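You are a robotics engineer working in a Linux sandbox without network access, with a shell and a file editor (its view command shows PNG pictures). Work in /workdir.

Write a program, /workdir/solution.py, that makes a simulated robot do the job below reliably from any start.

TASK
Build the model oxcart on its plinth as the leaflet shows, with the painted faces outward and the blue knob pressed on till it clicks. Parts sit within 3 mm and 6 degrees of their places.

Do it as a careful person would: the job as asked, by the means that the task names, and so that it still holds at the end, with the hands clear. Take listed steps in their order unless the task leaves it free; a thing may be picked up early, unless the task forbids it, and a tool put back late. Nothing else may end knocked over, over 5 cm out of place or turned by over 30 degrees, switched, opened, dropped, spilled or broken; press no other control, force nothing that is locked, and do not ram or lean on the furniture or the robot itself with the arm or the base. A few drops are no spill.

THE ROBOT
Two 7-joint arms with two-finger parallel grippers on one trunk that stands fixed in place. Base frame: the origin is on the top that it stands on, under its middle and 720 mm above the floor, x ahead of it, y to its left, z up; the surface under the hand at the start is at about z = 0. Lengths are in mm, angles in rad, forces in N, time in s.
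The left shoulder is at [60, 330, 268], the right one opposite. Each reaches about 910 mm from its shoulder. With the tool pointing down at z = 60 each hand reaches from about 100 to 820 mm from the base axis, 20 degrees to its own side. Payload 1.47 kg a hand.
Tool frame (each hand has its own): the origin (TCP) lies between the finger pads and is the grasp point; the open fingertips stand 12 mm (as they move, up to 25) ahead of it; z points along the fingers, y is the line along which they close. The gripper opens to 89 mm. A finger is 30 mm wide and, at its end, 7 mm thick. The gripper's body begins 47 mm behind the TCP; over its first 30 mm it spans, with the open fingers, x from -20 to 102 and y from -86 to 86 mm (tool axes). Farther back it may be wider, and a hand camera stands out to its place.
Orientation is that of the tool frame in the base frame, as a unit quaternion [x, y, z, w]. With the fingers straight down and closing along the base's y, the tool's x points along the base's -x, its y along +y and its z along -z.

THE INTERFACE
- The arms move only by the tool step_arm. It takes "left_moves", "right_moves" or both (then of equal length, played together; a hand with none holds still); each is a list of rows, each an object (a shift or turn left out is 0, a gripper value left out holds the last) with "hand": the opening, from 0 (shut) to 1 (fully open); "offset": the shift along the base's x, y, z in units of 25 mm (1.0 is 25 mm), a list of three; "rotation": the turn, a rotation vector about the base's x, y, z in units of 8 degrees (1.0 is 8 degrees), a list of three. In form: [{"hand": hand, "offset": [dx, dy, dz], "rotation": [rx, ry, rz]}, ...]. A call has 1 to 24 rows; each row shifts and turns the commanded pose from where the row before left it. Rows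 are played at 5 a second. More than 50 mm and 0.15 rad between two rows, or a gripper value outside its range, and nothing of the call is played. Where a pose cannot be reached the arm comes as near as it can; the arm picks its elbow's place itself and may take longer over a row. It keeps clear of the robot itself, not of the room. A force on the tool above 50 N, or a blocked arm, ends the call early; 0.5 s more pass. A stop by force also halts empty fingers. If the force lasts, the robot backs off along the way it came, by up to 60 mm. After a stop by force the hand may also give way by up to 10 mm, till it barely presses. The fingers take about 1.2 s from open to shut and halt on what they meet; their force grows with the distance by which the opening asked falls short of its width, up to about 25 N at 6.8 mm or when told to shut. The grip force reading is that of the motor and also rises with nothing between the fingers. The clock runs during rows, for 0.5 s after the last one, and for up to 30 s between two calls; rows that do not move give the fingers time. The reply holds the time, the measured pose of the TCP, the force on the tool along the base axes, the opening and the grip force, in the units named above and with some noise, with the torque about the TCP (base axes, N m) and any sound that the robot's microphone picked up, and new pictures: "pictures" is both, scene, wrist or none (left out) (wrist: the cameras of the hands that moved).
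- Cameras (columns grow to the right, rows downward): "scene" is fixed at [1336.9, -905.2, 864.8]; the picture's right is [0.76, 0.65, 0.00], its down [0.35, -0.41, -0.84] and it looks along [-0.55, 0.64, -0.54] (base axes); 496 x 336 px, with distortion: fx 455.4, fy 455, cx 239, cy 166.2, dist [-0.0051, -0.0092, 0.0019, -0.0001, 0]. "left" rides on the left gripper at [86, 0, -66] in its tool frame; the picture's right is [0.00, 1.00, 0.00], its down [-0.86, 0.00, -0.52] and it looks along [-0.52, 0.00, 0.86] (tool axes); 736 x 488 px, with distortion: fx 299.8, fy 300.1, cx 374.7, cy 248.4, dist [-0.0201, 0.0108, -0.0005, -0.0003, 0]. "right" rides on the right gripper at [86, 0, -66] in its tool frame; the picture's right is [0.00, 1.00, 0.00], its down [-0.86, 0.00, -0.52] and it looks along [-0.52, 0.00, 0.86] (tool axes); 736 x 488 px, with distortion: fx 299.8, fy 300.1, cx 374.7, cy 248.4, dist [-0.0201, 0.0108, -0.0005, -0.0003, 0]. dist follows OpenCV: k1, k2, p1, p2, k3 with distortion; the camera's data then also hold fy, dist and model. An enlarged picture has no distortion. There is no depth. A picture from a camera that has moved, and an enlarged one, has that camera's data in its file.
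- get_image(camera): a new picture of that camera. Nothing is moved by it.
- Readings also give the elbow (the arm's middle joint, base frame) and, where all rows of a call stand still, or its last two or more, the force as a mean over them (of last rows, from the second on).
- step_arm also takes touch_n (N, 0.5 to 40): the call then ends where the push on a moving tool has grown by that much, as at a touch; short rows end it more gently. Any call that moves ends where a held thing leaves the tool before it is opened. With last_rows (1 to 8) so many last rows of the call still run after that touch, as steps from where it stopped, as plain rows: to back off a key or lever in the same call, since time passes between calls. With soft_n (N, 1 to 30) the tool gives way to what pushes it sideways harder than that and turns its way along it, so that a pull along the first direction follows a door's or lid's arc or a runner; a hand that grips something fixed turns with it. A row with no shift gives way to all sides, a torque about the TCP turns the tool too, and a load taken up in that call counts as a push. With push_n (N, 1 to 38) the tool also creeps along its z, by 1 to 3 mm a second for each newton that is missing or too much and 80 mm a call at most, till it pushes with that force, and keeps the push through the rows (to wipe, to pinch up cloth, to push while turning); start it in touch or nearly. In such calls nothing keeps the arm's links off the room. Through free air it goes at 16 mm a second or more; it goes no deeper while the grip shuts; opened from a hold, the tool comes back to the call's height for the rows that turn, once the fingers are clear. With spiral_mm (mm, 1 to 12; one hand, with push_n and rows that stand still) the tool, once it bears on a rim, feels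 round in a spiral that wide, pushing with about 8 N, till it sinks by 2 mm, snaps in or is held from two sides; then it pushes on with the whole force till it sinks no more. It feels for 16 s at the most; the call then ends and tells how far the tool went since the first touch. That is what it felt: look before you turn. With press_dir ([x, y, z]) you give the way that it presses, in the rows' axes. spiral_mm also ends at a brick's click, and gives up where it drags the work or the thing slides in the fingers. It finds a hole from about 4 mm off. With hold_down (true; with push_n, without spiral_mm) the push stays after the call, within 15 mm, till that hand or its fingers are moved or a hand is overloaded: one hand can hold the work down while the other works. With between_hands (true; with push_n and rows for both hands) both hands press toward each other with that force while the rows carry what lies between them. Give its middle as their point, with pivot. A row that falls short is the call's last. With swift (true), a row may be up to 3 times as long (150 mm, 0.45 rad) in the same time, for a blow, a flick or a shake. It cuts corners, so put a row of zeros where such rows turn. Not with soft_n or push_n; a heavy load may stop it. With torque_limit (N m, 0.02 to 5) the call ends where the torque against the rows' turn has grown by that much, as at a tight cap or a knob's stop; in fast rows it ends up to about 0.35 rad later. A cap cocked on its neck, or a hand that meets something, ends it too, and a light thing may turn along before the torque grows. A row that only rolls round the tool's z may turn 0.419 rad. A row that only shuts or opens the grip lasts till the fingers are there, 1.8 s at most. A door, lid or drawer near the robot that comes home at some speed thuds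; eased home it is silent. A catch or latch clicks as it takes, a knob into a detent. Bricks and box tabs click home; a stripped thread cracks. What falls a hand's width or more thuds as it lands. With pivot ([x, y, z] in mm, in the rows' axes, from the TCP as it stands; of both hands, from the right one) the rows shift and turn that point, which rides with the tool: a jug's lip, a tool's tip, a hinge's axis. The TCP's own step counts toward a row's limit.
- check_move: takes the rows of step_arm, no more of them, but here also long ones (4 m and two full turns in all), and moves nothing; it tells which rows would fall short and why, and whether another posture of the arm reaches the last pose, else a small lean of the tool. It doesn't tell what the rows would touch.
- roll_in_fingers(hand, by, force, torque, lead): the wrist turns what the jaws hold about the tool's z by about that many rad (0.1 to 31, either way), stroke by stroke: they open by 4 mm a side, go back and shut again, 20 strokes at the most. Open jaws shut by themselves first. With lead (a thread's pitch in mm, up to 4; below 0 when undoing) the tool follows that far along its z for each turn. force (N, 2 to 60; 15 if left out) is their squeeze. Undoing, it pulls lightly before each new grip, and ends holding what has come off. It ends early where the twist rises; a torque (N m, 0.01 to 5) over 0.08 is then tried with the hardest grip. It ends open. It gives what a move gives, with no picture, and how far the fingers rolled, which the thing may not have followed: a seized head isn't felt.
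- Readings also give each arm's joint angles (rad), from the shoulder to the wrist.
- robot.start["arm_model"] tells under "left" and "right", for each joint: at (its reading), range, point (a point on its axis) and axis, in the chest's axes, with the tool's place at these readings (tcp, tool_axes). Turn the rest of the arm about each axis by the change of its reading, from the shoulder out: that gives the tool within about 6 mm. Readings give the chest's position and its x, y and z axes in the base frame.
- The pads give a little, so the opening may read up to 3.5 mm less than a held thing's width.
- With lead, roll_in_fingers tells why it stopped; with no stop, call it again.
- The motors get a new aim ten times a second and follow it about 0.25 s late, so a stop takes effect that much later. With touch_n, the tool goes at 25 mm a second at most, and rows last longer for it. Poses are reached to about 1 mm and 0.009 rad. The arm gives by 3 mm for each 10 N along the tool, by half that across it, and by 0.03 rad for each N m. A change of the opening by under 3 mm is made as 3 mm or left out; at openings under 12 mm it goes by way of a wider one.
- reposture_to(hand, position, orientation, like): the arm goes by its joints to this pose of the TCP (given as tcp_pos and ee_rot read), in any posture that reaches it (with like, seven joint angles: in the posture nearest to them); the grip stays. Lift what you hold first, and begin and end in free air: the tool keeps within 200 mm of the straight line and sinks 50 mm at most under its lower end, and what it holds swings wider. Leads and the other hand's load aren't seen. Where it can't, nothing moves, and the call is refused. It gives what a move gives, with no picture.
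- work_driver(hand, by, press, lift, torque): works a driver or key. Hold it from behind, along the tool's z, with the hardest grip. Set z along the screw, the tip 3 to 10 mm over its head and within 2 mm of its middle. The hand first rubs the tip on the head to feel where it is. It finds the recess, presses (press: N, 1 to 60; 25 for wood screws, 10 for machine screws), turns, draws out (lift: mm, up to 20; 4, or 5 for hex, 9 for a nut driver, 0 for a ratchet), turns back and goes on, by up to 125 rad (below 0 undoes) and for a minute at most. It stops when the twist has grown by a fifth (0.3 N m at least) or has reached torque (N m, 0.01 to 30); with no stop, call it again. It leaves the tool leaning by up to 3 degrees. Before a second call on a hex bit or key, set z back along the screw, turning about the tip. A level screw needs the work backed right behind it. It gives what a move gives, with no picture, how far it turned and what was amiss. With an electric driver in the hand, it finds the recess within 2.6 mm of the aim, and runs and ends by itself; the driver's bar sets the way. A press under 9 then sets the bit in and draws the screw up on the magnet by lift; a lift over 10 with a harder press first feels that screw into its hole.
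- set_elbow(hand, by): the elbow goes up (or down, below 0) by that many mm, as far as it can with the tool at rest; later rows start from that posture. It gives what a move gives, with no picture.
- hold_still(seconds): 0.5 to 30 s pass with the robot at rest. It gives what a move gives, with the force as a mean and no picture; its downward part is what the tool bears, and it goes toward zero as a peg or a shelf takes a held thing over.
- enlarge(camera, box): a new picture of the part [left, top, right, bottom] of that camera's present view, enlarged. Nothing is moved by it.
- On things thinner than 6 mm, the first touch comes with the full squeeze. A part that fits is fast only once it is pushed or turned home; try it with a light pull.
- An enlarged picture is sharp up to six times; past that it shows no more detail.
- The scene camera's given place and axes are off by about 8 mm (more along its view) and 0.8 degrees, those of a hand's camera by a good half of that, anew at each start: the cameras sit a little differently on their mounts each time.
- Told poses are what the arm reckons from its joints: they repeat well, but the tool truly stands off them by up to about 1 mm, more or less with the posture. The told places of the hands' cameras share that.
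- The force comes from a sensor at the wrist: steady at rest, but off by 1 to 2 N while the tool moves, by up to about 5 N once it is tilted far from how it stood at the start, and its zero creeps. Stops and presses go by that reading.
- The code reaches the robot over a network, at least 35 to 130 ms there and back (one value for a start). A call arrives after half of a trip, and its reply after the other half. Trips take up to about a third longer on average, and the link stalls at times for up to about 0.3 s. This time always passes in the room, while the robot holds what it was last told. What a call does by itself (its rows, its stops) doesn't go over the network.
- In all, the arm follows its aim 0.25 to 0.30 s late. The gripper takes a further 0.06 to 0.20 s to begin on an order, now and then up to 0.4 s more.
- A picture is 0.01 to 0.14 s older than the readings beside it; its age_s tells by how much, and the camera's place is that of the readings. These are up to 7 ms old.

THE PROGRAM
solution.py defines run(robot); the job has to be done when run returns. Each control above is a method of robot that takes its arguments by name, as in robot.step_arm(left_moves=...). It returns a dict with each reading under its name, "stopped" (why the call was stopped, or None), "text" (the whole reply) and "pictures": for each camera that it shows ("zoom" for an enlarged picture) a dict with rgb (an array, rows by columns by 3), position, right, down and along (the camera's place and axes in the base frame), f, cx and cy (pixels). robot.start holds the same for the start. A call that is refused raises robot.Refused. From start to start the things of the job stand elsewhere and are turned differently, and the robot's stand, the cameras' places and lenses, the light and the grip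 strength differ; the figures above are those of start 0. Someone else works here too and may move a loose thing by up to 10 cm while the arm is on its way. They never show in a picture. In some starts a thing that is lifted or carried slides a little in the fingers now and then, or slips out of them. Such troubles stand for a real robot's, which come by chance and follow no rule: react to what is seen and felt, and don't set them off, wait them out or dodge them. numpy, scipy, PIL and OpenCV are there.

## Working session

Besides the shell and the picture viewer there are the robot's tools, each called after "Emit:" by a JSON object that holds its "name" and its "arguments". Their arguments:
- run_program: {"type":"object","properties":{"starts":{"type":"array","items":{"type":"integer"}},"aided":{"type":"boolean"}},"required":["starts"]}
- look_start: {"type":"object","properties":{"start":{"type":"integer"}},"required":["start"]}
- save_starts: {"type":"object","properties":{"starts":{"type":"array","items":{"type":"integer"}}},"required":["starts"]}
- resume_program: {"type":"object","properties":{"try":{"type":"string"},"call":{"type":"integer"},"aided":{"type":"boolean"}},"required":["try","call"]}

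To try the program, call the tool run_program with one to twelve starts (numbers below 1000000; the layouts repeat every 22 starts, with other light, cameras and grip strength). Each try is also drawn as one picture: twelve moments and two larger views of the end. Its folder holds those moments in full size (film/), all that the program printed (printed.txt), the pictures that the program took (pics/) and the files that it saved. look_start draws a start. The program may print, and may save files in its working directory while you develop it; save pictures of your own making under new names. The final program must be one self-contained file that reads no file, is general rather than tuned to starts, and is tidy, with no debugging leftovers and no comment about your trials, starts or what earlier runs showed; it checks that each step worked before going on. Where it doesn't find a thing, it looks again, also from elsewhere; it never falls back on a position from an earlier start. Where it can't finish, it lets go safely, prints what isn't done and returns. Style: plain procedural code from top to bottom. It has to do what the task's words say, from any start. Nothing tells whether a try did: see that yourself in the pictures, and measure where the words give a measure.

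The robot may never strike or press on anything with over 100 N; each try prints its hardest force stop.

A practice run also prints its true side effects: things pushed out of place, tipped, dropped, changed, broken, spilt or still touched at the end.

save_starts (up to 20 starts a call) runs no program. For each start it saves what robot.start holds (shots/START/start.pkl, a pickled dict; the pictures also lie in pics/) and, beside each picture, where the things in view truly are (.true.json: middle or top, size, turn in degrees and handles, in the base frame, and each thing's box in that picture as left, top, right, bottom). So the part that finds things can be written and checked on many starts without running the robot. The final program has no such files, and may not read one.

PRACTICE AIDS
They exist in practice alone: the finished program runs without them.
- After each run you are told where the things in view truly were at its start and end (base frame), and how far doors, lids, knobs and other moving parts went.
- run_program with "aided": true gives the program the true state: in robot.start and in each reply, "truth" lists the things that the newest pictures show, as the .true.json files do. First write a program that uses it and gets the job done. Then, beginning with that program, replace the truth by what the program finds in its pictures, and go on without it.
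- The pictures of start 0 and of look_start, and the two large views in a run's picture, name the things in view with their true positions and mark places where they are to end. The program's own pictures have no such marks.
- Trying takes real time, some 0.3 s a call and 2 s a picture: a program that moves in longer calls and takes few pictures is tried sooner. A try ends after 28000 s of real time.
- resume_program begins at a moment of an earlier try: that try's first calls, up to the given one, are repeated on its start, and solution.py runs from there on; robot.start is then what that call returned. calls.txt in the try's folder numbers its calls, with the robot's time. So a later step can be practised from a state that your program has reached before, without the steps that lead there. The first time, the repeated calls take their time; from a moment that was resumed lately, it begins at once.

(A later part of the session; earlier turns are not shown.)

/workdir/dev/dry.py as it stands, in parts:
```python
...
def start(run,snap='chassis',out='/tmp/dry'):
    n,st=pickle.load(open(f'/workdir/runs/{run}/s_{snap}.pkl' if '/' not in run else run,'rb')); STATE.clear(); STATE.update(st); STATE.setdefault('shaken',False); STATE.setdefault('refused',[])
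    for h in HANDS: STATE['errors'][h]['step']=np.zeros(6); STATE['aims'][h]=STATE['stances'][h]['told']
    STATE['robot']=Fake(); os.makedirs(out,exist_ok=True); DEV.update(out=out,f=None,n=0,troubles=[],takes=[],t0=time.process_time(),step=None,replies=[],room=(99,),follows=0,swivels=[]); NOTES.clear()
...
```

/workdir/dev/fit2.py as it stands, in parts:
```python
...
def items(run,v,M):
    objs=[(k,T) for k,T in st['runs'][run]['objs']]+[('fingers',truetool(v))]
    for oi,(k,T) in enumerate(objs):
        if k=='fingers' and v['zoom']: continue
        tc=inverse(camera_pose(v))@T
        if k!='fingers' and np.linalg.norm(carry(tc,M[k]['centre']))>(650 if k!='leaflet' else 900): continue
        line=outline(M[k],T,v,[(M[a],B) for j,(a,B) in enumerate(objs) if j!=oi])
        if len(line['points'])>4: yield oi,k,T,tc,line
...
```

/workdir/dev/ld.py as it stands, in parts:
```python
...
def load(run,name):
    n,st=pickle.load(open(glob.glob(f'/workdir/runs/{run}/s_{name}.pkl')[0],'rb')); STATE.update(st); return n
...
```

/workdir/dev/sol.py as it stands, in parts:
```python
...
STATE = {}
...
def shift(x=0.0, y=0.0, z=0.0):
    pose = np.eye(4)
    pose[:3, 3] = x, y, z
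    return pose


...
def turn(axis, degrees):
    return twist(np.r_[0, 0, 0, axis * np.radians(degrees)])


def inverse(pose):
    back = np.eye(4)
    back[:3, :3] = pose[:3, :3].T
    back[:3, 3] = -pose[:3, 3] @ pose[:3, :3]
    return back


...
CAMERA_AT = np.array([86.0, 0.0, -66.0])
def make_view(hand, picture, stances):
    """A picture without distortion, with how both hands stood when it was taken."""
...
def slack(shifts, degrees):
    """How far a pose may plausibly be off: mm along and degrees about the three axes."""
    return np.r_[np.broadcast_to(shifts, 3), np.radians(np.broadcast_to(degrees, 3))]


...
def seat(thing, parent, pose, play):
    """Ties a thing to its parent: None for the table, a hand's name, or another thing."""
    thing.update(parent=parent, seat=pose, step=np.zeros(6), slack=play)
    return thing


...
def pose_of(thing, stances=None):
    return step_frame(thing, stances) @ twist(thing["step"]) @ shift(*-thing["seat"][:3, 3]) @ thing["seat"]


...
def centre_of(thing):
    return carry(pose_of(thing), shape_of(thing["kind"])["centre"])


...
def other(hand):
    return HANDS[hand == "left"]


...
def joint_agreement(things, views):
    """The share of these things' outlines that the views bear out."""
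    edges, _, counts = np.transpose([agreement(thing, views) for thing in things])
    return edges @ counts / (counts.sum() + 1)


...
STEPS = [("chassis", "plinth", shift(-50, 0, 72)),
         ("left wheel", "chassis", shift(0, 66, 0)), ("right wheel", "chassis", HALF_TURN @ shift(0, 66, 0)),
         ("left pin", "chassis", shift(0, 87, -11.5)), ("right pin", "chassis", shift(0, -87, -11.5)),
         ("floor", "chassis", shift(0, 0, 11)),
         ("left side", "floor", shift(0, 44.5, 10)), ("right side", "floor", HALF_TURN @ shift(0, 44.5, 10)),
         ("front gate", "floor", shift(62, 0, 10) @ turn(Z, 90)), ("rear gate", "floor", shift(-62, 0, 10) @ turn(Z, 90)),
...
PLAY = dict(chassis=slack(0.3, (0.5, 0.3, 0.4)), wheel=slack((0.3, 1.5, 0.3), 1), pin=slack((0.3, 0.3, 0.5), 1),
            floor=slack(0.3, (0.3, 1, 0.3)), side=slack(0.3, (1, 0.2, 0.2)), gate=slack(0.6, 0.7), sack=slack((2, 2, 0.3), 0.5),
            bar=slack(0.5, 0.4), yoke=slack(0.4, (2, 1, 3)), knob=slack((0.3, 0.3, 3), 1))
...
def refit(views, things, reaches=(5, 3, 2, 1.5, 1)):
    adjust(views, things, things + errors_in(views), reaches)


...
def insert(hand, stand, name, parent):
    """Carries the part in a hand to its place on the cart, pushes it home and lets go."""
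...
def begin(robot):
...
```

View /tmp/m1.png

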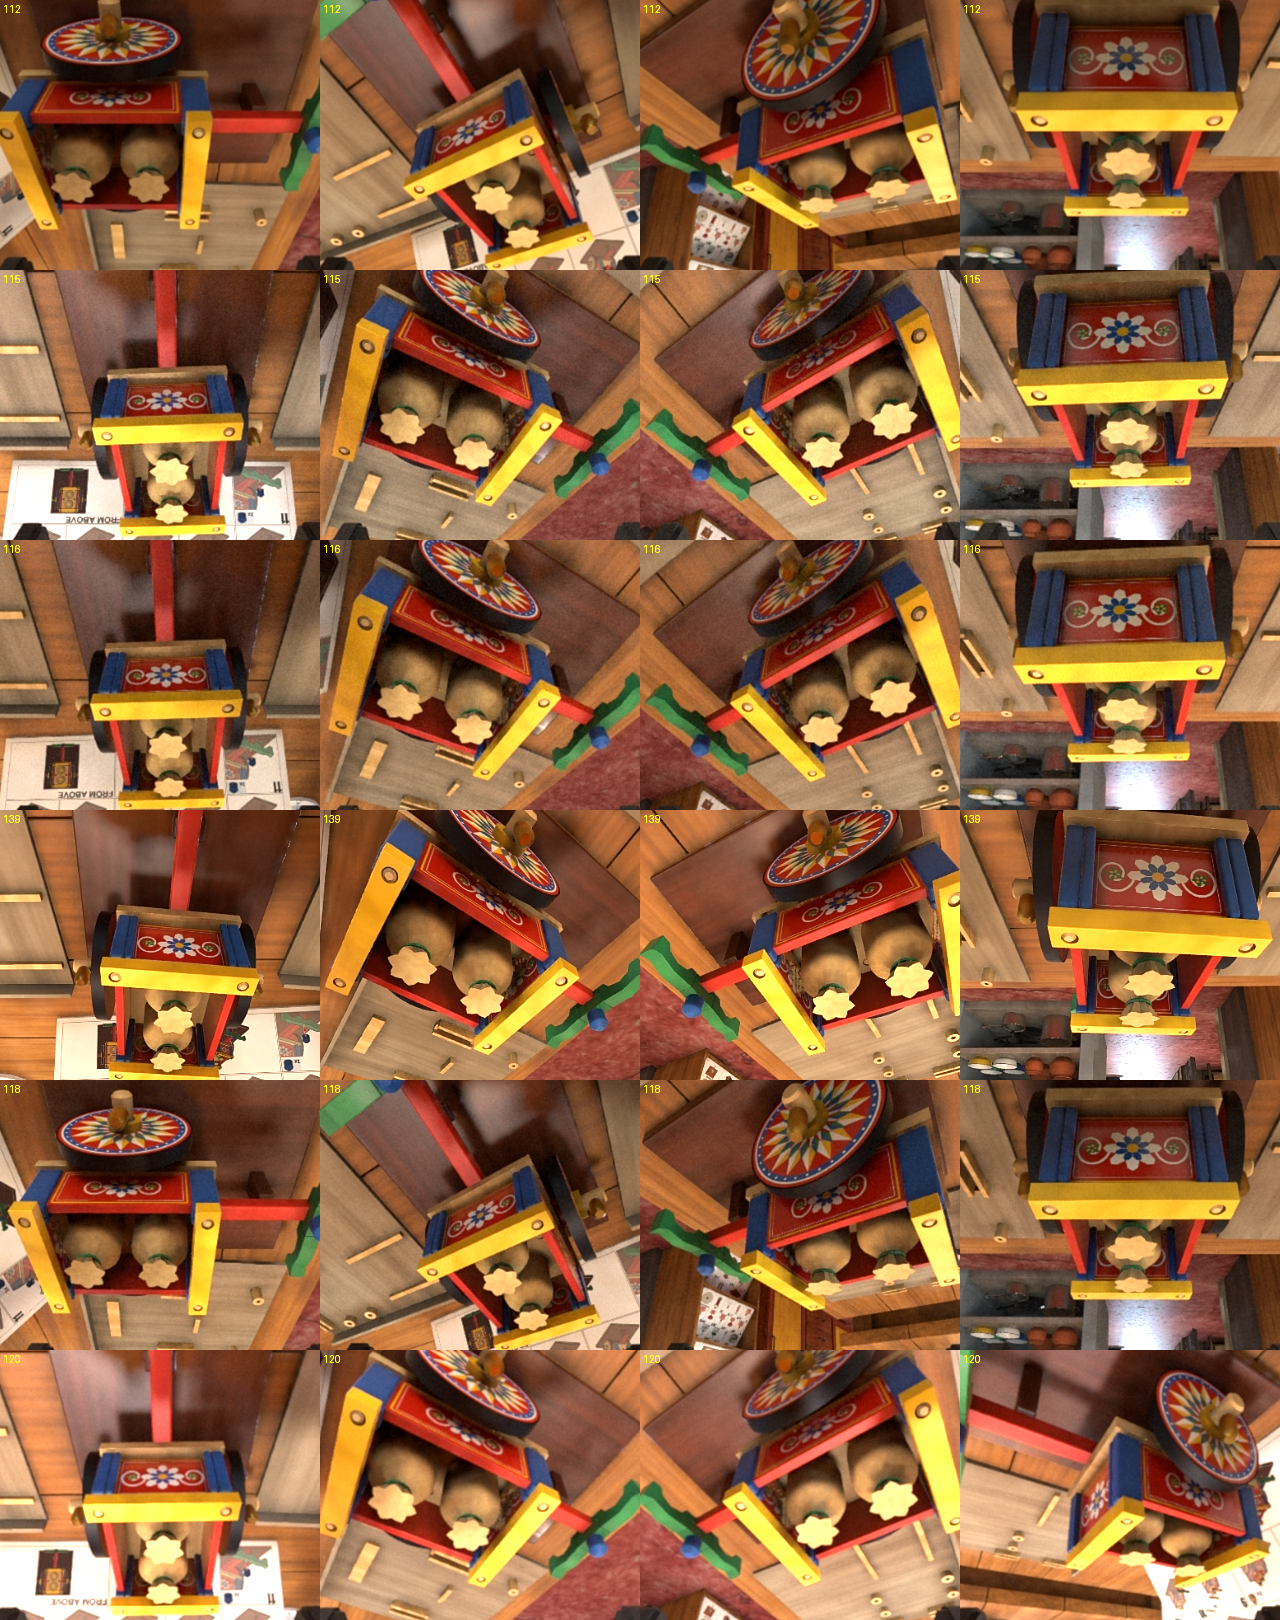

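View /tmp/m2.png

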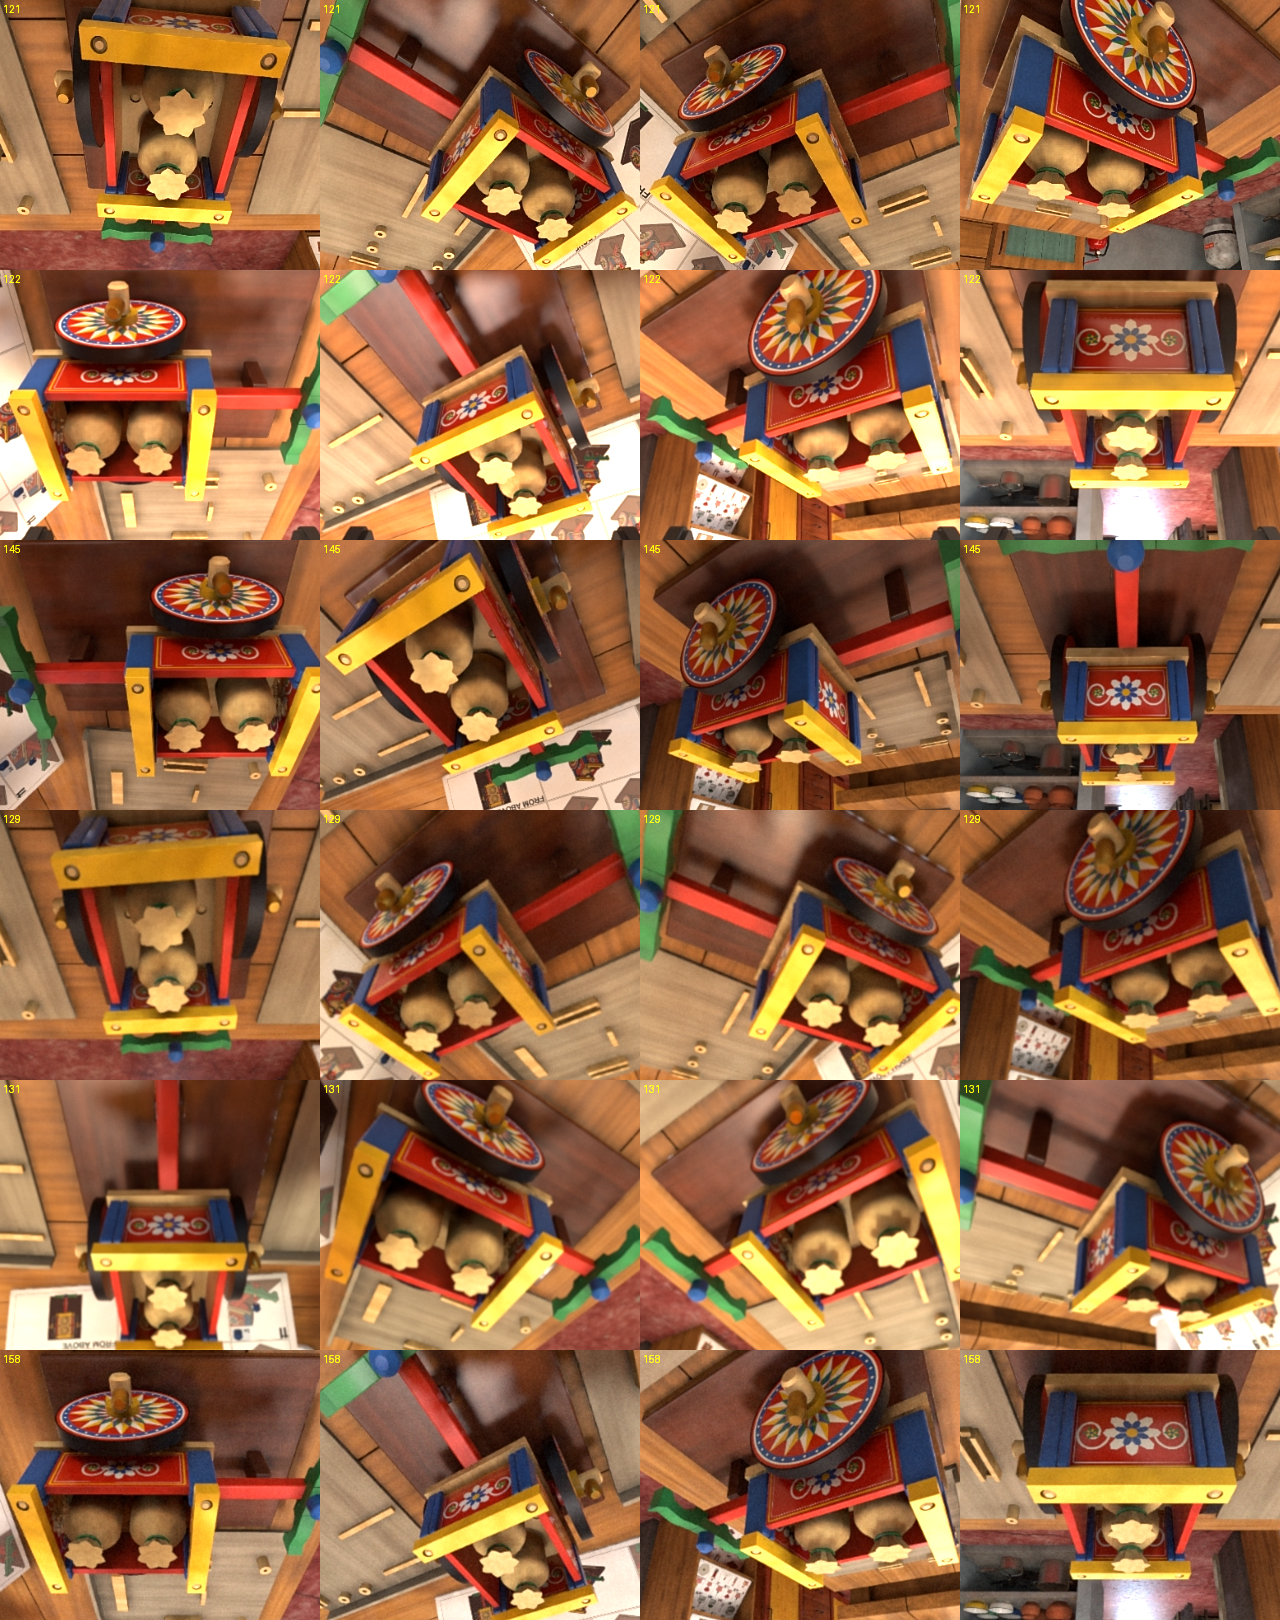

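```bash
cat > /tmp/meas2.py <<'E'
import numpy as np
D={
112:((482,-70,90),'chassis 521 -70 85 90;wheel 432 -137 71 180;pin 433 -156 80 0;wheel 433 -2 71 0;floor 433 -70 88 89;side 434 -28 123 90;side 433 -112 123 -91;gate 372 -69 122 -91;gate 495 -71 122 89;sack 461 -70 130 0;sack 405 -69 130 0;bar 495 -70 157 -91;bar 371 -69 157 90;yoke 609 -71 87 -91;knob 609 -71 108 0'),
115:((469,-59,93),'chassis 508 -58 85 92;wheel 417 5 71 1;pin 417 26 80 0;wheel 422 -128 71 -179;floor 419 -61 88 92;side 418 -19 123 93;side 422 -103 123 -87;gate 482 -58 122 92;gate 358 -63 122 92;sack 391 -62 130 0;sack 447 -60 130 0;bar 482 -58 157 93;bar 358 -64 157 93;yoke 595 -55 87 94;knob 595 -55 108 0'),
116:((462,-71,93),'chassis 500 -69 85 92;wheel 414 -140 71 -178;pin 416 -159 80 0;floor 412 -73 88 92;side 411 -31 123 93;side 414 -115 123 -88;gate 475 -71 122 92;gate 351 -76 122 -88;sack 440 -71 130 0;sack 385 -74 130 0;bar 475 -71 157 92;bar 351 -76 157 -88;yoke 588 -66 87 92;knob 588 -66 108 0'),
139:((476,-12,84),'chassis 514 -15 85 84;wheel 433 59 71 -3;pin 418 -93 80 0;wheel 420 -73 71 175;pin 435 80 80 0;floor 426 -7 88 84;side 431 35 123 84;side 423 -49 123 -96;gate 489 -13 122 -96;gate 365 0 122 -96;sack 399 -4 130 0;sack 454 -9 130 0;bar 365 0 157 84;bar 489 -13 157 -96;yoke 601 -23 87 -96'),
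118:((486,-81,90),'chassis 525 -82 85 90;wheel 436 -14 71 0;pin 435 5 80 0;wheel 437 -148 71 -180;pin 437 -169 80 0;floor 437 -82 88 90;side 437 -41 123 90;side 437 -124 123 -90;gate 375 -83 122 -90;gate 499 -83 122 90;sack 408 -82 130 0;sack 465 -82 130 0;bar 499 -83 157 90;bar 375 -82 157 90;yoke 613 -81 87 90'),
120:((477,-85,91),'chassis 515 -85 85 91;wheel 428 -153 71 -180;pin 428 -173 80 0;wheel 426 -20 71 1;pin 426 1 80 0;floor 427 -86 88 91;side 427 -43 123 91;side 428 -128 123 -89;gate 365 -87 122 -89;gate 490 -85 122 91;sack 399 -85 130 0;sack 456 -86 130 0;bar 490 -85 157 91;bar 366 -86 157 91;yoke 603 -84 87 -89'),
121:((476,-54,85),'chassis 514 -57 85 85;wheel 421 -116 71 175;pin 419 -136 80 0;floor 426 -50 88 85;side 431 -9 123 85;side 423 -92 123 -95;gate 365 -45 122 85;gate 489 -56 122 85;sack 398 -47 130 0;sack 454 -54 130 0;bar 489 -56 157 85;bar 365 -45 157 -95;yoke 602 -65 87 85;knob 602 -65 108 0'),
122:((475,-26,90),'chassis 514 -26 85 90;wheel 425 -94 71 180;pin 426 -112 80 0;wheel 425 41 71 0;pin 425 61 80 0;floor 426 -25 88 90;side 426 17 123 90;side 426 -67 123 -90;gate 364 -26 122 -90;gate 488 -25 122 90;sack 453 -25 130 0;sack 399 -26 130 0;bar 489 -25 157 -90;bar 364 -25 157 90;yoke 602 -26 87 90'),
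145:((468,-17,-89),'chassis 430 -18 85 -89;wheel 518 51 71 1;wheel 520 -84 71 -180;pin 518 70 80 0;floor 519 -17 88 91;side 520 -60 123 -89;side 519 25 123 91;gate 581 -18 122 91;gate 457 -19 122 91;sack 492 -18 130 0;sack 546 -17 130 0;bar 582 -17 157 -90;bar 458 -18 157 91;yoke 342 -18 87 91;knob 343 -19 108 0'),
129:((477,-15,94),'chassis 515 -12 85 94;wheel 423 48 72 3;pin 433 -105 80 0;wheel 431 -84 71 -176;pin 420 68 80 0;floor 427 -19 88 94;side 425 23 123 94;side 431 -61 123 -86;gate 366 -23 122 -86;gate 489 -15 122 94;sack 400 -21 130 0;sack 456 -17 130 0;bar 490 -15 157 94;bar 366 -23 157 94;yoke 603 -6 87 94'),
131:((456,-84,91),'chassis 494 -82 85 92;wheel 404 -17 71 -178;wheel 408 -152 72 -176;pin 408 -172 81 0;floor 406 -85 88 92;side 405 -43 123 91;side 408 -127 123 -89;gate 344 -86 122 92;gate 468 -83 122 92;sack 434 -84 130 0;sack 379 -85 130 0;bar 468 -84 157 91;bar 345 -87 157 -89;yoke 582 -80 87 92;knob 582 -80 108 0'),
158:((490,-15,90),'chassis 529 -14 85 90;wheel 440 52 71 0;pin 441 72 80 0;floor 441 -15 88 90;side 441 27 123 90;side 441 -57 123 -90;gate 503 -15 122 90;gate 378 -15 122 90;sack 469 -15 130 0;sack 413 -15 130 0;bar 503 -15 157 -90;bar 379 -16 157 90;yoke 617 -14 87 -90;knob 616 -14 108 0'),
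}
N=dict(chassis=[(38.5,0,85)],wheel=[(-50,66,72),(-50,-66,72)],pin=[(-50,87,80),(-50,-87,80)],floor=[(-50,0,88)],side=[(-50,42,123),(-50,-42,123)],
       gate=[(12,0,122),(-112,0,122)],sack=[(-22,0,130),(-78,0,130)],bar=[(12,0,157),(-112,0,157)],yoke=[(126.1,0,87)],knob=[(126.1,0,108)])
for s,((px,py,pt),txt) in D.items():
    a=np.radians(pt-90); u=np.array([np.cos(a),np.sin(a)]); v=np.array([-u[1],u[0]]); w=[]
    for item in txt.split(';'):
        n,*r=item.split(); x,y,z,t=map(float,r); d=np.array([x-px,y-py]); p=np.array([d@u,d@v,z])
        w.append((min(np.linalg.norm(p-q) for q in N[n]),0 if n in('pin','sack','knob') else abs((t-pt+45)%90-45),n))
    print(s,'listed',len(w),'worst %.1f mm (%s)'%(max(w)[0],max(w)[2]),'worst turn',max(t for _,t,_ in w))
E
python /tmp/meas2.py; cd /workdir; cat runs/036_start*/printed.txt | sort | uniq -c; grep -n "#" solution.py | grep -v "^[0-9]*:# ---" | cut -c1-170; grep -c "print(" solution.py
```

```text
112 listed 15 worst 2.4 mm (wheel) worst turn 1.0
115 listed 15 worst 2.6 mm (yoke) worst turn 2.0
116 listed 14 worst 1.9 mm (wheel) worst turn 1.0
139 listed 15 worst 2.2 mm (yoke) worst turn 3.0
118 listed 15 worst 2.2 mm (side) worst turn 0.0
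120 listed 15 worst 1.5 mm (wheel) worst turn 1.0
121 listed 14 worst 1.9 mm (sack) worst turn 0.0
122 listed 15 worst 2.2 mm (wheel) worst turn 0.0
145 listed 15 worst 3.1 mm (gate) worst turn 1.0
129 listed 15 worst 1.3 mm (bar) worst turn 1.0
131 listed 15 worst 2.3 mm (wheel) worst turn 3.0
158 listed 14 worst 1.4 mm (wheel) worst turn 0.0
      1 Setback: a side is nowhere to be seen.
      1 Setback: no grip was found in which the knob can be set in.
      1 Setback: no grip was found in which the pin can be set in.
      1 Setback: the bar did not come between the fingers.
      1 Setback: the gate slipped out of the fingers.
      1 Setback: the left hand was stopped in row 6 (left hand): the held thing left the tool; the commanded pose is now the measured one.
      1 Setback: the left hand was stopped in row 9 (left hand): the held thing left the tool; the commanded pose is now the measured one.
      1 Setback: the side slipped out of the fingers.
      1 Setback: there is no clear way for the left hand.
      2 Setback: there is no clear way for the right hand.
     12 The oxcart is built and the knob has clicked.
521:# Paint, how common it is, then the mean and the spread of log(red / green), log(blue / green) and log brightness.
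1243:# Views of the left half of the table: the spot looked at, the heading from which, and the lean.
1395:# How far a hand stands back from a part to look at it, and how wide it opens for that.
1398:# For each part its holds: the point between the pads, the line of closing, the width there, and how poor a hold it is.
1667:# The leaflet's steps: the part's name, which ends with its kind, what it sits on, and its pose there.
1677:# From a part's place to where it just comes free, in its own axes.
1680:# How loosely a part sits in its place, and in the fingers.
1684:# The kind of part that keeps a part from coming out again.
1969:        # A spiral presses hard enough to tip the body off the chassis, if it bears on the body's rear end.
3
```

```bash
cd /workdir/dev; cat ld.py | head -80; sed -n '/^def look(/,/^def /p' ../solution.py; sed -n '/^def make_view/,/^def /p;/^def view_of/,/^def /p;/^def note_readings/,/^def /p;/^def errors_in/,/^def /p;/^def seat(/,/^def /p' ../solution.py; ls ../runs/036_start145/pics | sort -n | tail -12; grep -o '"middle[^]]*]' ../shots/*/pics/000_scene.true.json 2>/dev/null | head -3
```

```text
import pickle,glob,numpy as np,sol
from sol import *
np.set_printoptions(precision=2,suppress=True,linewidth=200)
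def load(run,name):
    n,st=pickle.load(open(glob.glob(f'/workdir/runs/{run}/s_{name}.pkl')[0],'rb')); STATE.update(st); return n
def brief(P): return np.r_[P[:3, 3], np.degrees(np.arctan2(P[1, 0], P[0, 0])), np.degrees(np.arccos(np.clip(abs(P[2, 2]), 0, 1)))].round(1)
def put(hand,pose,width=None):
    s=STATE['stances'][hand]; STATE['stances'][hand]=dict(s,told=pose,angles=angles_for(hand,pose),width=s['width'] if width is None else width); STATE['aims'][hand]=pose
def look(hand, zoom_on=None):
    """A view from a hand's camera: all of it, or enlarged about a spot."""
    call("hold_still", seconds=0.5)
    if zoom_on is None:
        view = make_view(hand, call("get_image", camera=hand)["pictures"][hand], STATE["stances"])
        STATE["lenses"][hand] = dict(hand=hand, lens=view["lens"], on_tool=view["on_tool"], size=np.array(view["rgb"].shape[1::-1]))
        return view
    whole = dict(STATE["lenses"][hand], stances=STATE["stances"])
    part = whole["size"] * np.clip(100 / np.linalg.norm(camera_pose(whole)[:3, 3] - zoom_on), 0.25, 0.6)
    corner = np.clip(project(whole, inverse(camera_pose(whole)), zoom_on) - part / 2, 0, whole["size"] - part)
    reply = call("enlarge", camera=hand, box=[int(n) for n in (*corner, *corner + part)])
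    return make_view(hand, reply["pictures"]["zoom"], STATE["stances"])


def viewpoint(spot, heading, lean, distance):
def make_view(hand, picture, stances):
    """A picture without distortion, with how both hands stood when it was taken."""
    lens = np.array([[picture["f"], 0, picture["cx"] - 0.5], [0, picture.get("fy", picture["f"]), picture["cy"] - 0.5], [0, 0, 1]])
    rgb = picture["rgb"]
    if "dist" in picture:
        maps = cv2.initUndistortRectifyMap(lens, np.array(picture["dist"]), None, lens, rgb.shape[1::-1], cv2.CV_32FC1)
        rgb = cv2.remap(rgb, *maps, cv2.INTER_LINEAR, borderMode=cv2.BORDER_REPLICATE)
    on_tool, axes = shift(*CAMERA_AT), np.c_[picture["right"], picture["down"], picture["along"]]
    on_tool[:3, :3] = stances[hand]["told"][:3, :3].T @ Rotation.from_matrix(axes).as_matrix()
    return dict(hand=hand, rgb=cv2.GaussianBlur(rgb.astype(np.float32), (0, 0), 0.7), lens=lens, stances=dict(stances), on_tool=on_tool)


def tool_pose(stance):
def seat(thing, parent, pose, play):
    """Ties a thing to its parent: None for the table, a hand's name, or another thing."""
    thing.update(parent=parent, seat=pose, step=np.zeros(6), slack=play)
    return thing


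def step_frame(thing, stances=None):
def errors_in(views):
    """The errors of the told tool poses that bear on these views, each once."""
    return list({id(stance["error"]): stance["error"] for view in views for stance in view["stances"].values()}.values())


def calibrate_on_fingers(views):
def note_readings(reply):
    for hand in HANDS:
        if hand + "_tcp_pos" in reply:
            told = shift(*reply[hand + "_tcp_pos"])
            told[:3, :3] = Rotation.from_quat(reply[hand + "_ee_rot"]).as_matrix()
            STATE["stances"][hand] = dict(told=told, width=reply[hand + "_width"], error=STATE["errors"][hand],
                                          angles=np.array(reply[hand + "_joint angles"]),
                                          force=np.array(reply.get(hand + "_mean force", reply[hand + "_ft_force"])))


def tool(hand):
857_right.json
857_right.png
859_zoom.json
859_zoom.png
897_right.json
897_right.png
900_right.json
900_right.png
903_right.json
903_right.png
907_right.json
907_right.png
```

```bash
cd /workdir/dev; cat > /tmp/m145.py <<'E'
import sys,glob,json,os,pickle,numpy as np
sys.path.insert(0,'/workdir/dev')
from PIL import Image
from sol import *
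np.set_printoptions(precision=2,suppress=True,linewidth=200)
class R: pass
def measure(s,px,py,pt):
    r=R(); r.start=pickle.load(open(sorted(glob.glob('/workdir/shots/*/start.pkl'))[0],'rb')); STATE.clear(); begin(r)
    d=f'/workdir/runs/036_start{s}'
    fs=sorted(glob.glob(d+'/pics/*.json'),key=lambda f:int(os.path.basename(f).split('_')[0]))[-4:]
    on=np.c_[[0,1,0],[-0.8572,0,-0.515],[-0.515,0,0.8572]]
    views=[]
    for f in fs:
        hand=os.path.basename(f)[:-5].split('_')[1]; p=json.load(open(f)); p['rgb']=np.array(Image.open(f[:-5]+'.png').convert('RGB'))
        Rt=np.c_[p['right'],p['down'],p['along']]@on.T; told=np.eye(4); told[:3,:3]=Rotation.from_matrix(Rt).as_matrix(); told[:3,3]=np.array(p['position'])-told[:3,:3]@CAMERA_AT
        st=dict(STATE['stances']); st[hand]=dict(st[hand],told=told,error=dict(step=np.zeros(6),slack=slack(3,1)))
        o=other(hand); st[o]=dict(st[o],told=shift(0,0,3000))
        views.append(make_view(hand,p,st))
    B=STATE['built']; B['plinth']=seat(dict(kind='plinth'),None,shift(px,py,0)@turn(Z,pt-90),slack((3,3,.1),(.1,.1,2)))
    for name,parent,place in STEPS:
        B[name]=seat(dict(kind=name.split()[-1]),B[parent],place,PLAY[name.split()[-1]])
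    STATE['things']+=list(B.values())
    refit(views,list(B.values()),(8,6,5,3,2,1.5,1))
    for t in list(B.values())[1:]: t['slack']=np.maximum(t['slack'],slack(1.5,1))
    refit(views,list(B.values()),(3,2,1.5,1,1))
    nominal={'plinth':np.eye(4)}
    for name,parent,place in STEPS: nominal[name]=nominal[parent]@place
    P=pose_of(B['plinth']); print(s,'plinth',P[:3,3],np.degrees(np.arctan2(P[1,0],P[0,0])).round(2),'agreement',round(joint_agreement(list(B.values()),views),2))
    for name,_,_ in STEPS:
        c=inverse(pose_of(B[name]))@np.r_[centre_of(B[name]),1]
        e=(inverse(P)@pose_of(B[name])@c-nominal[name]@c)[:3]
        print(f'  {name:12}',e,round(float(np.linalg.norm(e)),1),'middle',centre_of(B[name]).round(1))
measure(145,468,-17,-89)
E
timeout 500 ./py /tmp/m145.py
```

```text
Traceback (most recent call last):
  File "/tmp/m145.py", line 33, in <module>
    measure(145,468,-17,-89)
    ~~~~~~~^^^^^^^^^^^^^^^^^
  File "/tmp/m145.py", line 23, in measure
    refit(views,list(B.values()),(8,6,5,3,2,1.5,1))
    ~~~~~^^^^^^^^^^^^^^^^^^^^^^^^^^^^^^^^^^^^^^^^^^
  File "/workdir/dev/sol.py", line 1706, in refit
    adjust(views, things, things + errors_in(views), reaches)
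    ~~~~~~^^^^^^^^^^^^^^^^^^^^^^^^^^^^^^^^^^^^^^^^^^^^^^^^^^^
  File "/workdir/dev/sol.py", line 470, in adjust
    gaps, clarity, fitting = find_edges(view, inverse(camera_pose(view)) @ pose, line, reach)
                             ~~~~~~~~~~^^^^^^^^^^^^^^^^^^^^^^^^^^^^^^^^^^^^^^^^^^^^^^^^^^^^^^
  File "/workdir/dev/sol.py", line 353, in find_edges
    chances = paint_chances()[line["paint"][:, None], colour_bins(view["hand"], colours)]
                                                      ~~~~~~~~~~~^^^^^^^^^^^^^^^^^^^^^^^
  File "/workdir/dev/sol.py", line 569, in colour_bins
    cells = ((tint_of(rgb * STATE["gains"][hand]) - TINT_LOW) / TINT_STEP).astype(np.int32)
                            ~~~~~~~~~~~~~~^^^^^^
KeyError: 'right'
```

```bash
cd /workdir/dev; grep -n '"gains"' sol.py; sed -n '/^def .*gain/,/^def /p;/^def balance/,/^def /p' sol.py | head -50; sed -n '/^def survey/,/^# ---/p' sol.py | head -60
```

```text
565:    STATE["gains"][views[0]["hand"]] = gain.astype(np.float32)
569:    cells = ((tint_of(rgb * STATE["gains"][hand]) - TINT_LOW) / TINT_STEP).astype(np.int32)
def balance_colours(views):
    """Sets a camera's colour gains so that the table top has its usual colour."""
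    spots = np.mgrid[250:700:8, -500:500:8, 0:1].reshape(3, -1).T
    pixels = [project(view, inverse(camera_pose(view)), spots) for view in views]
    colours = np.concatenate([sample(view["rgb"], at[None])[0][in_picture(view, at)] for view, at in zip(views, pixels)])
    gain = np.ones(3)
    for width in (0.25, 0.15, 0.15):
        like = (np.abs(tint_of(colours * gain) - tint_of(TABLE_COLOUR)) < (width, width, 0.7)).all(1)
        gain = TABLE_COLOUR / np.median(colours[like], axis=0)
    STATE["gains"][views[0]["hand"]] = gain.astype(np.float32)


def colour_bins(hand, rgb):
def find_again(thing):
    """Looks for a lost thing, first near the spot where it was and then all over the table."""
    near = centre_of(thing)[:2]
    views = views_of(np.r_[np.clip(near, (300, -480), (660, 480)), 20], 3, (300, 350))
    area = np.clip([near - 180, near + 180], *table_area())
    found = (find(thing["kind"], views, area, False, [pose_of(thing)]) or find(thing["kind"], views, area, True)
             or find_anywhere(thing["kind"], survey_views()))
    thing.update(found, lost=False)


# ---------------------------------------------------------------- choosing grips

# How far a hand stands back from a part to look at it, and how wide it opens for that.
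BACK_OFF, PEEPING = 55.0, 60
FINGERTIP = DOWN @ shift(0, 0, -tip_ahead(0))
# For each part its holds: the point between the pads, the line of closing, the width there, and how poor a hold it is.
HOLDS = dict(
    chassis=[((42, 0, 3), Y, 16, 0), ((60, 0, 3), Y, 16, 1), ((85, 0, 3), Y, 16, 3)] + [((0, s * 42, 0), X, 22, 4) for s in SIGNS],
    wheel=[((0, 0, 31), Y, 11.4, 0), ((0, 0, 45), Y, 11.4, 2), ((0, 10, 0), X, 28, 3), ((0, -10, 0), X, 28, 3)],
    pin=[((0, 0, 31), Y, 12.8, 0), ((0, 0, 2), Y, 4.7, 2), ((0, 0, 20.2), Z, 40.5, 4)],
    side=[((x, 0, z), Y, 7.6, abs(x) / 60 + (z > 40)) for x in (0, 30, -30) for z in (30, 44)]
    + [((x, 0, 25.6), Z, 51.3, 3) for x in (0, 30, -30)],
    gate=[((0, 0, 36), Y, 6.4, 0), ((0, 0, 49), Y, 6.4, 1), ((0, 1.2, 28.4), X, 77.4, 3)]
    + [((x, 1.2, 28.4), Z, 56.8, 3) for x in (0, 20, -20)],
    sack=[((0, 0, 70), Y, 29, 0), ((0, 0, 38), Y, 48, 2), ((0, 0, 22), Y, 48, 2.5)],
    bar=[((0, y, z), axis, width, abs(y) / 60) for y in (0, 25, -25) for z, axis, width in ((8.2, X, 16), (5.75, Z, 11.5))],
    yoke=[((0, 0, 16), X, 15.4, 0), ((0, 0, 10.8), Z, 21.6, 4)]
    + [hold for s in SIGNS for hold in (((0, s * 32, 16), X, 15.4, 1.5), ((0, s * 54, 12.5), Z, 25, 2))],
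    knob=[((0, 0, 10), Y, 18.2, 0), ((0, 0, 10.3), Z, 20.6, 4)])


@functools.lru_cache(None)
def symmetries(kind):
def survey_views():
    """Views of the whole table, each hand seeing its own half."""
    views = []
    for hand, side in zip(HANDS, SIGNS):
        park(other(hand))
        for x, y, heading, lean in SURVEY * (not held_by(hand)):
            set_width(hand, WIDEST)
            try:
                travel(hand, viewpoint((x, side * y, 0), side * heading, lean, 370))
                views.append(look(hand))
            except Trouble:
                continue
    return views


def find(kind, views, area, anyhow=False, hints=()):
    """A thing of this kind that is not yet known, or None. A doubtful one is looked at from nearer by."""
    tried = []
    for score, thing in search(kind, views, area, anyhow, hints):
        spot = centre_of(thing)
        if score > 2 * CONVINCING or score > CONVINCING and shape_of(kind)["radius"] > 150:
            return thing
        if score > -0.03 and all(np.linalg.norm(spot - earlier) > 30 for earlier in tried):
            tried.append(spot)
            reach = 15 + shape_of(kind)["radius"] / 2
            closer = views_of(spot, 3, (190, 250, 320) if reach < 70 else (370,), reach < 30)
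            for score, thing in search(kind, closer, np.array([spot[:2] - reach, spot[:2] + reach]), reach < 70, [pose_of(thing)])[:1]:
                if score > CONVINCING:
                    return thing
    return None


def find_anywhere(kind, views):
    """Finds a thing in these views of the table or else in new ones."""
    for attempt in range(3):
        thing = find(kind, views, table_area(), attempt > 0 and shape_of(kind)["radius"] < 150)
        if thing:
            return thing
        if attempt == 1:
            views = [view for spot in itertools.product((330, 620), (-420, -140, 140, 420)) for view in views_of(np.r_[spot, 0], 2, (300,))]
    raise Missing(f"a {kind} is nowhere to be seen")


def joint_agreement(things, views):
    """The share of these things' outlines that the views bear out."""
    edges, _, counts = np.transpose([agreement(thing, views) for thing in things])
    return edges @ counts / (counts.sum() + 1)


def fit_widely(things, views, asides, reaches):
    """Fits the first of the things, on which the others sit, from each of these (x, y) shifts, and keeps the best fit."""
    start, fits = things[0]["step"], []
    for aside in asides:
        things[0]["step"] = start + (*aside, 0, 0, 0, 0)
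        adjust(views, things, things[:1], reaches)
        fits.append((joint_agreement(things, views), things[0]["step"]))
    things[0]["step"] = max(fits, key=lambda fit: fit[0])[1]


def survey():
```

```bash
cd /workdir/dev; sed -i "s/^    B=STATE\['built'\]; /    balance_colours(views)\n    B=STATE['built']; /" /tmp/m145.py; timeout 500 ./py /tmp/m145.py
```

```text
145 plinth [468.27 -17.23  -0.  ] -179.28 agreement 0.94
  chassis      [-0.51 -0.36 -0.38] 0.7 middle [430.3 -17.4  84.2]
  left wheel   [-0.5   0.36 -0.69] 0.9 middle [519.6 -83.5  71.3]
  right wheel  [-0.98 -0.44 -1.23] 1.6 middle [518.4  50.3  70.8]
  left pin     [ 0.75 -0.21 -0.37] 0.9 middle [ 518.6 -103.4   80.4]
  right pin    [-1.95  0.82 -0.62] 2.2 middle [519.1  69.6  80.1]
  floor        [-0.7   0.53 -0.22] 0.9 middle [519.  -17.1  87.8]
  left side    [-1.23  0.91  0.17] 1.5 middle [520.1 -59.4 123.1]
  right side   [-1.25  0.57  0.55] 1.5 middle [519.   24.7 123.5]
  front gate   [-0.89  0.26  0.71] 1.2 middle [457.2 -17.6 122.1]
  rear gate    [-0.82  0.74 -0.02] 1.1 middle [581.1 -16.6 121.4]
  front sack   [-1.27  0.73 -0.19] 1.5 middle [491.6 -17.7 129.8]
  rear sack    [0.08 0.29 0.01] 0.3 middle [546.2 -16.5 130. ]
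  front bar    [-1.75  0.29  0.65] 1.9 middle [458.  -17.7 156.7]
  rear bar     [-1.25  1.09  0.57] 1.8 middle [581.5 -16.9 156.6]
  yoke         [-0.43 -1.03  0.01] 1.1 middle [342.6 -17.8  87.6]
  knob         [-0.73 -0.79  0.14] 1.1 middle [342.9 -18.  107.7]
```

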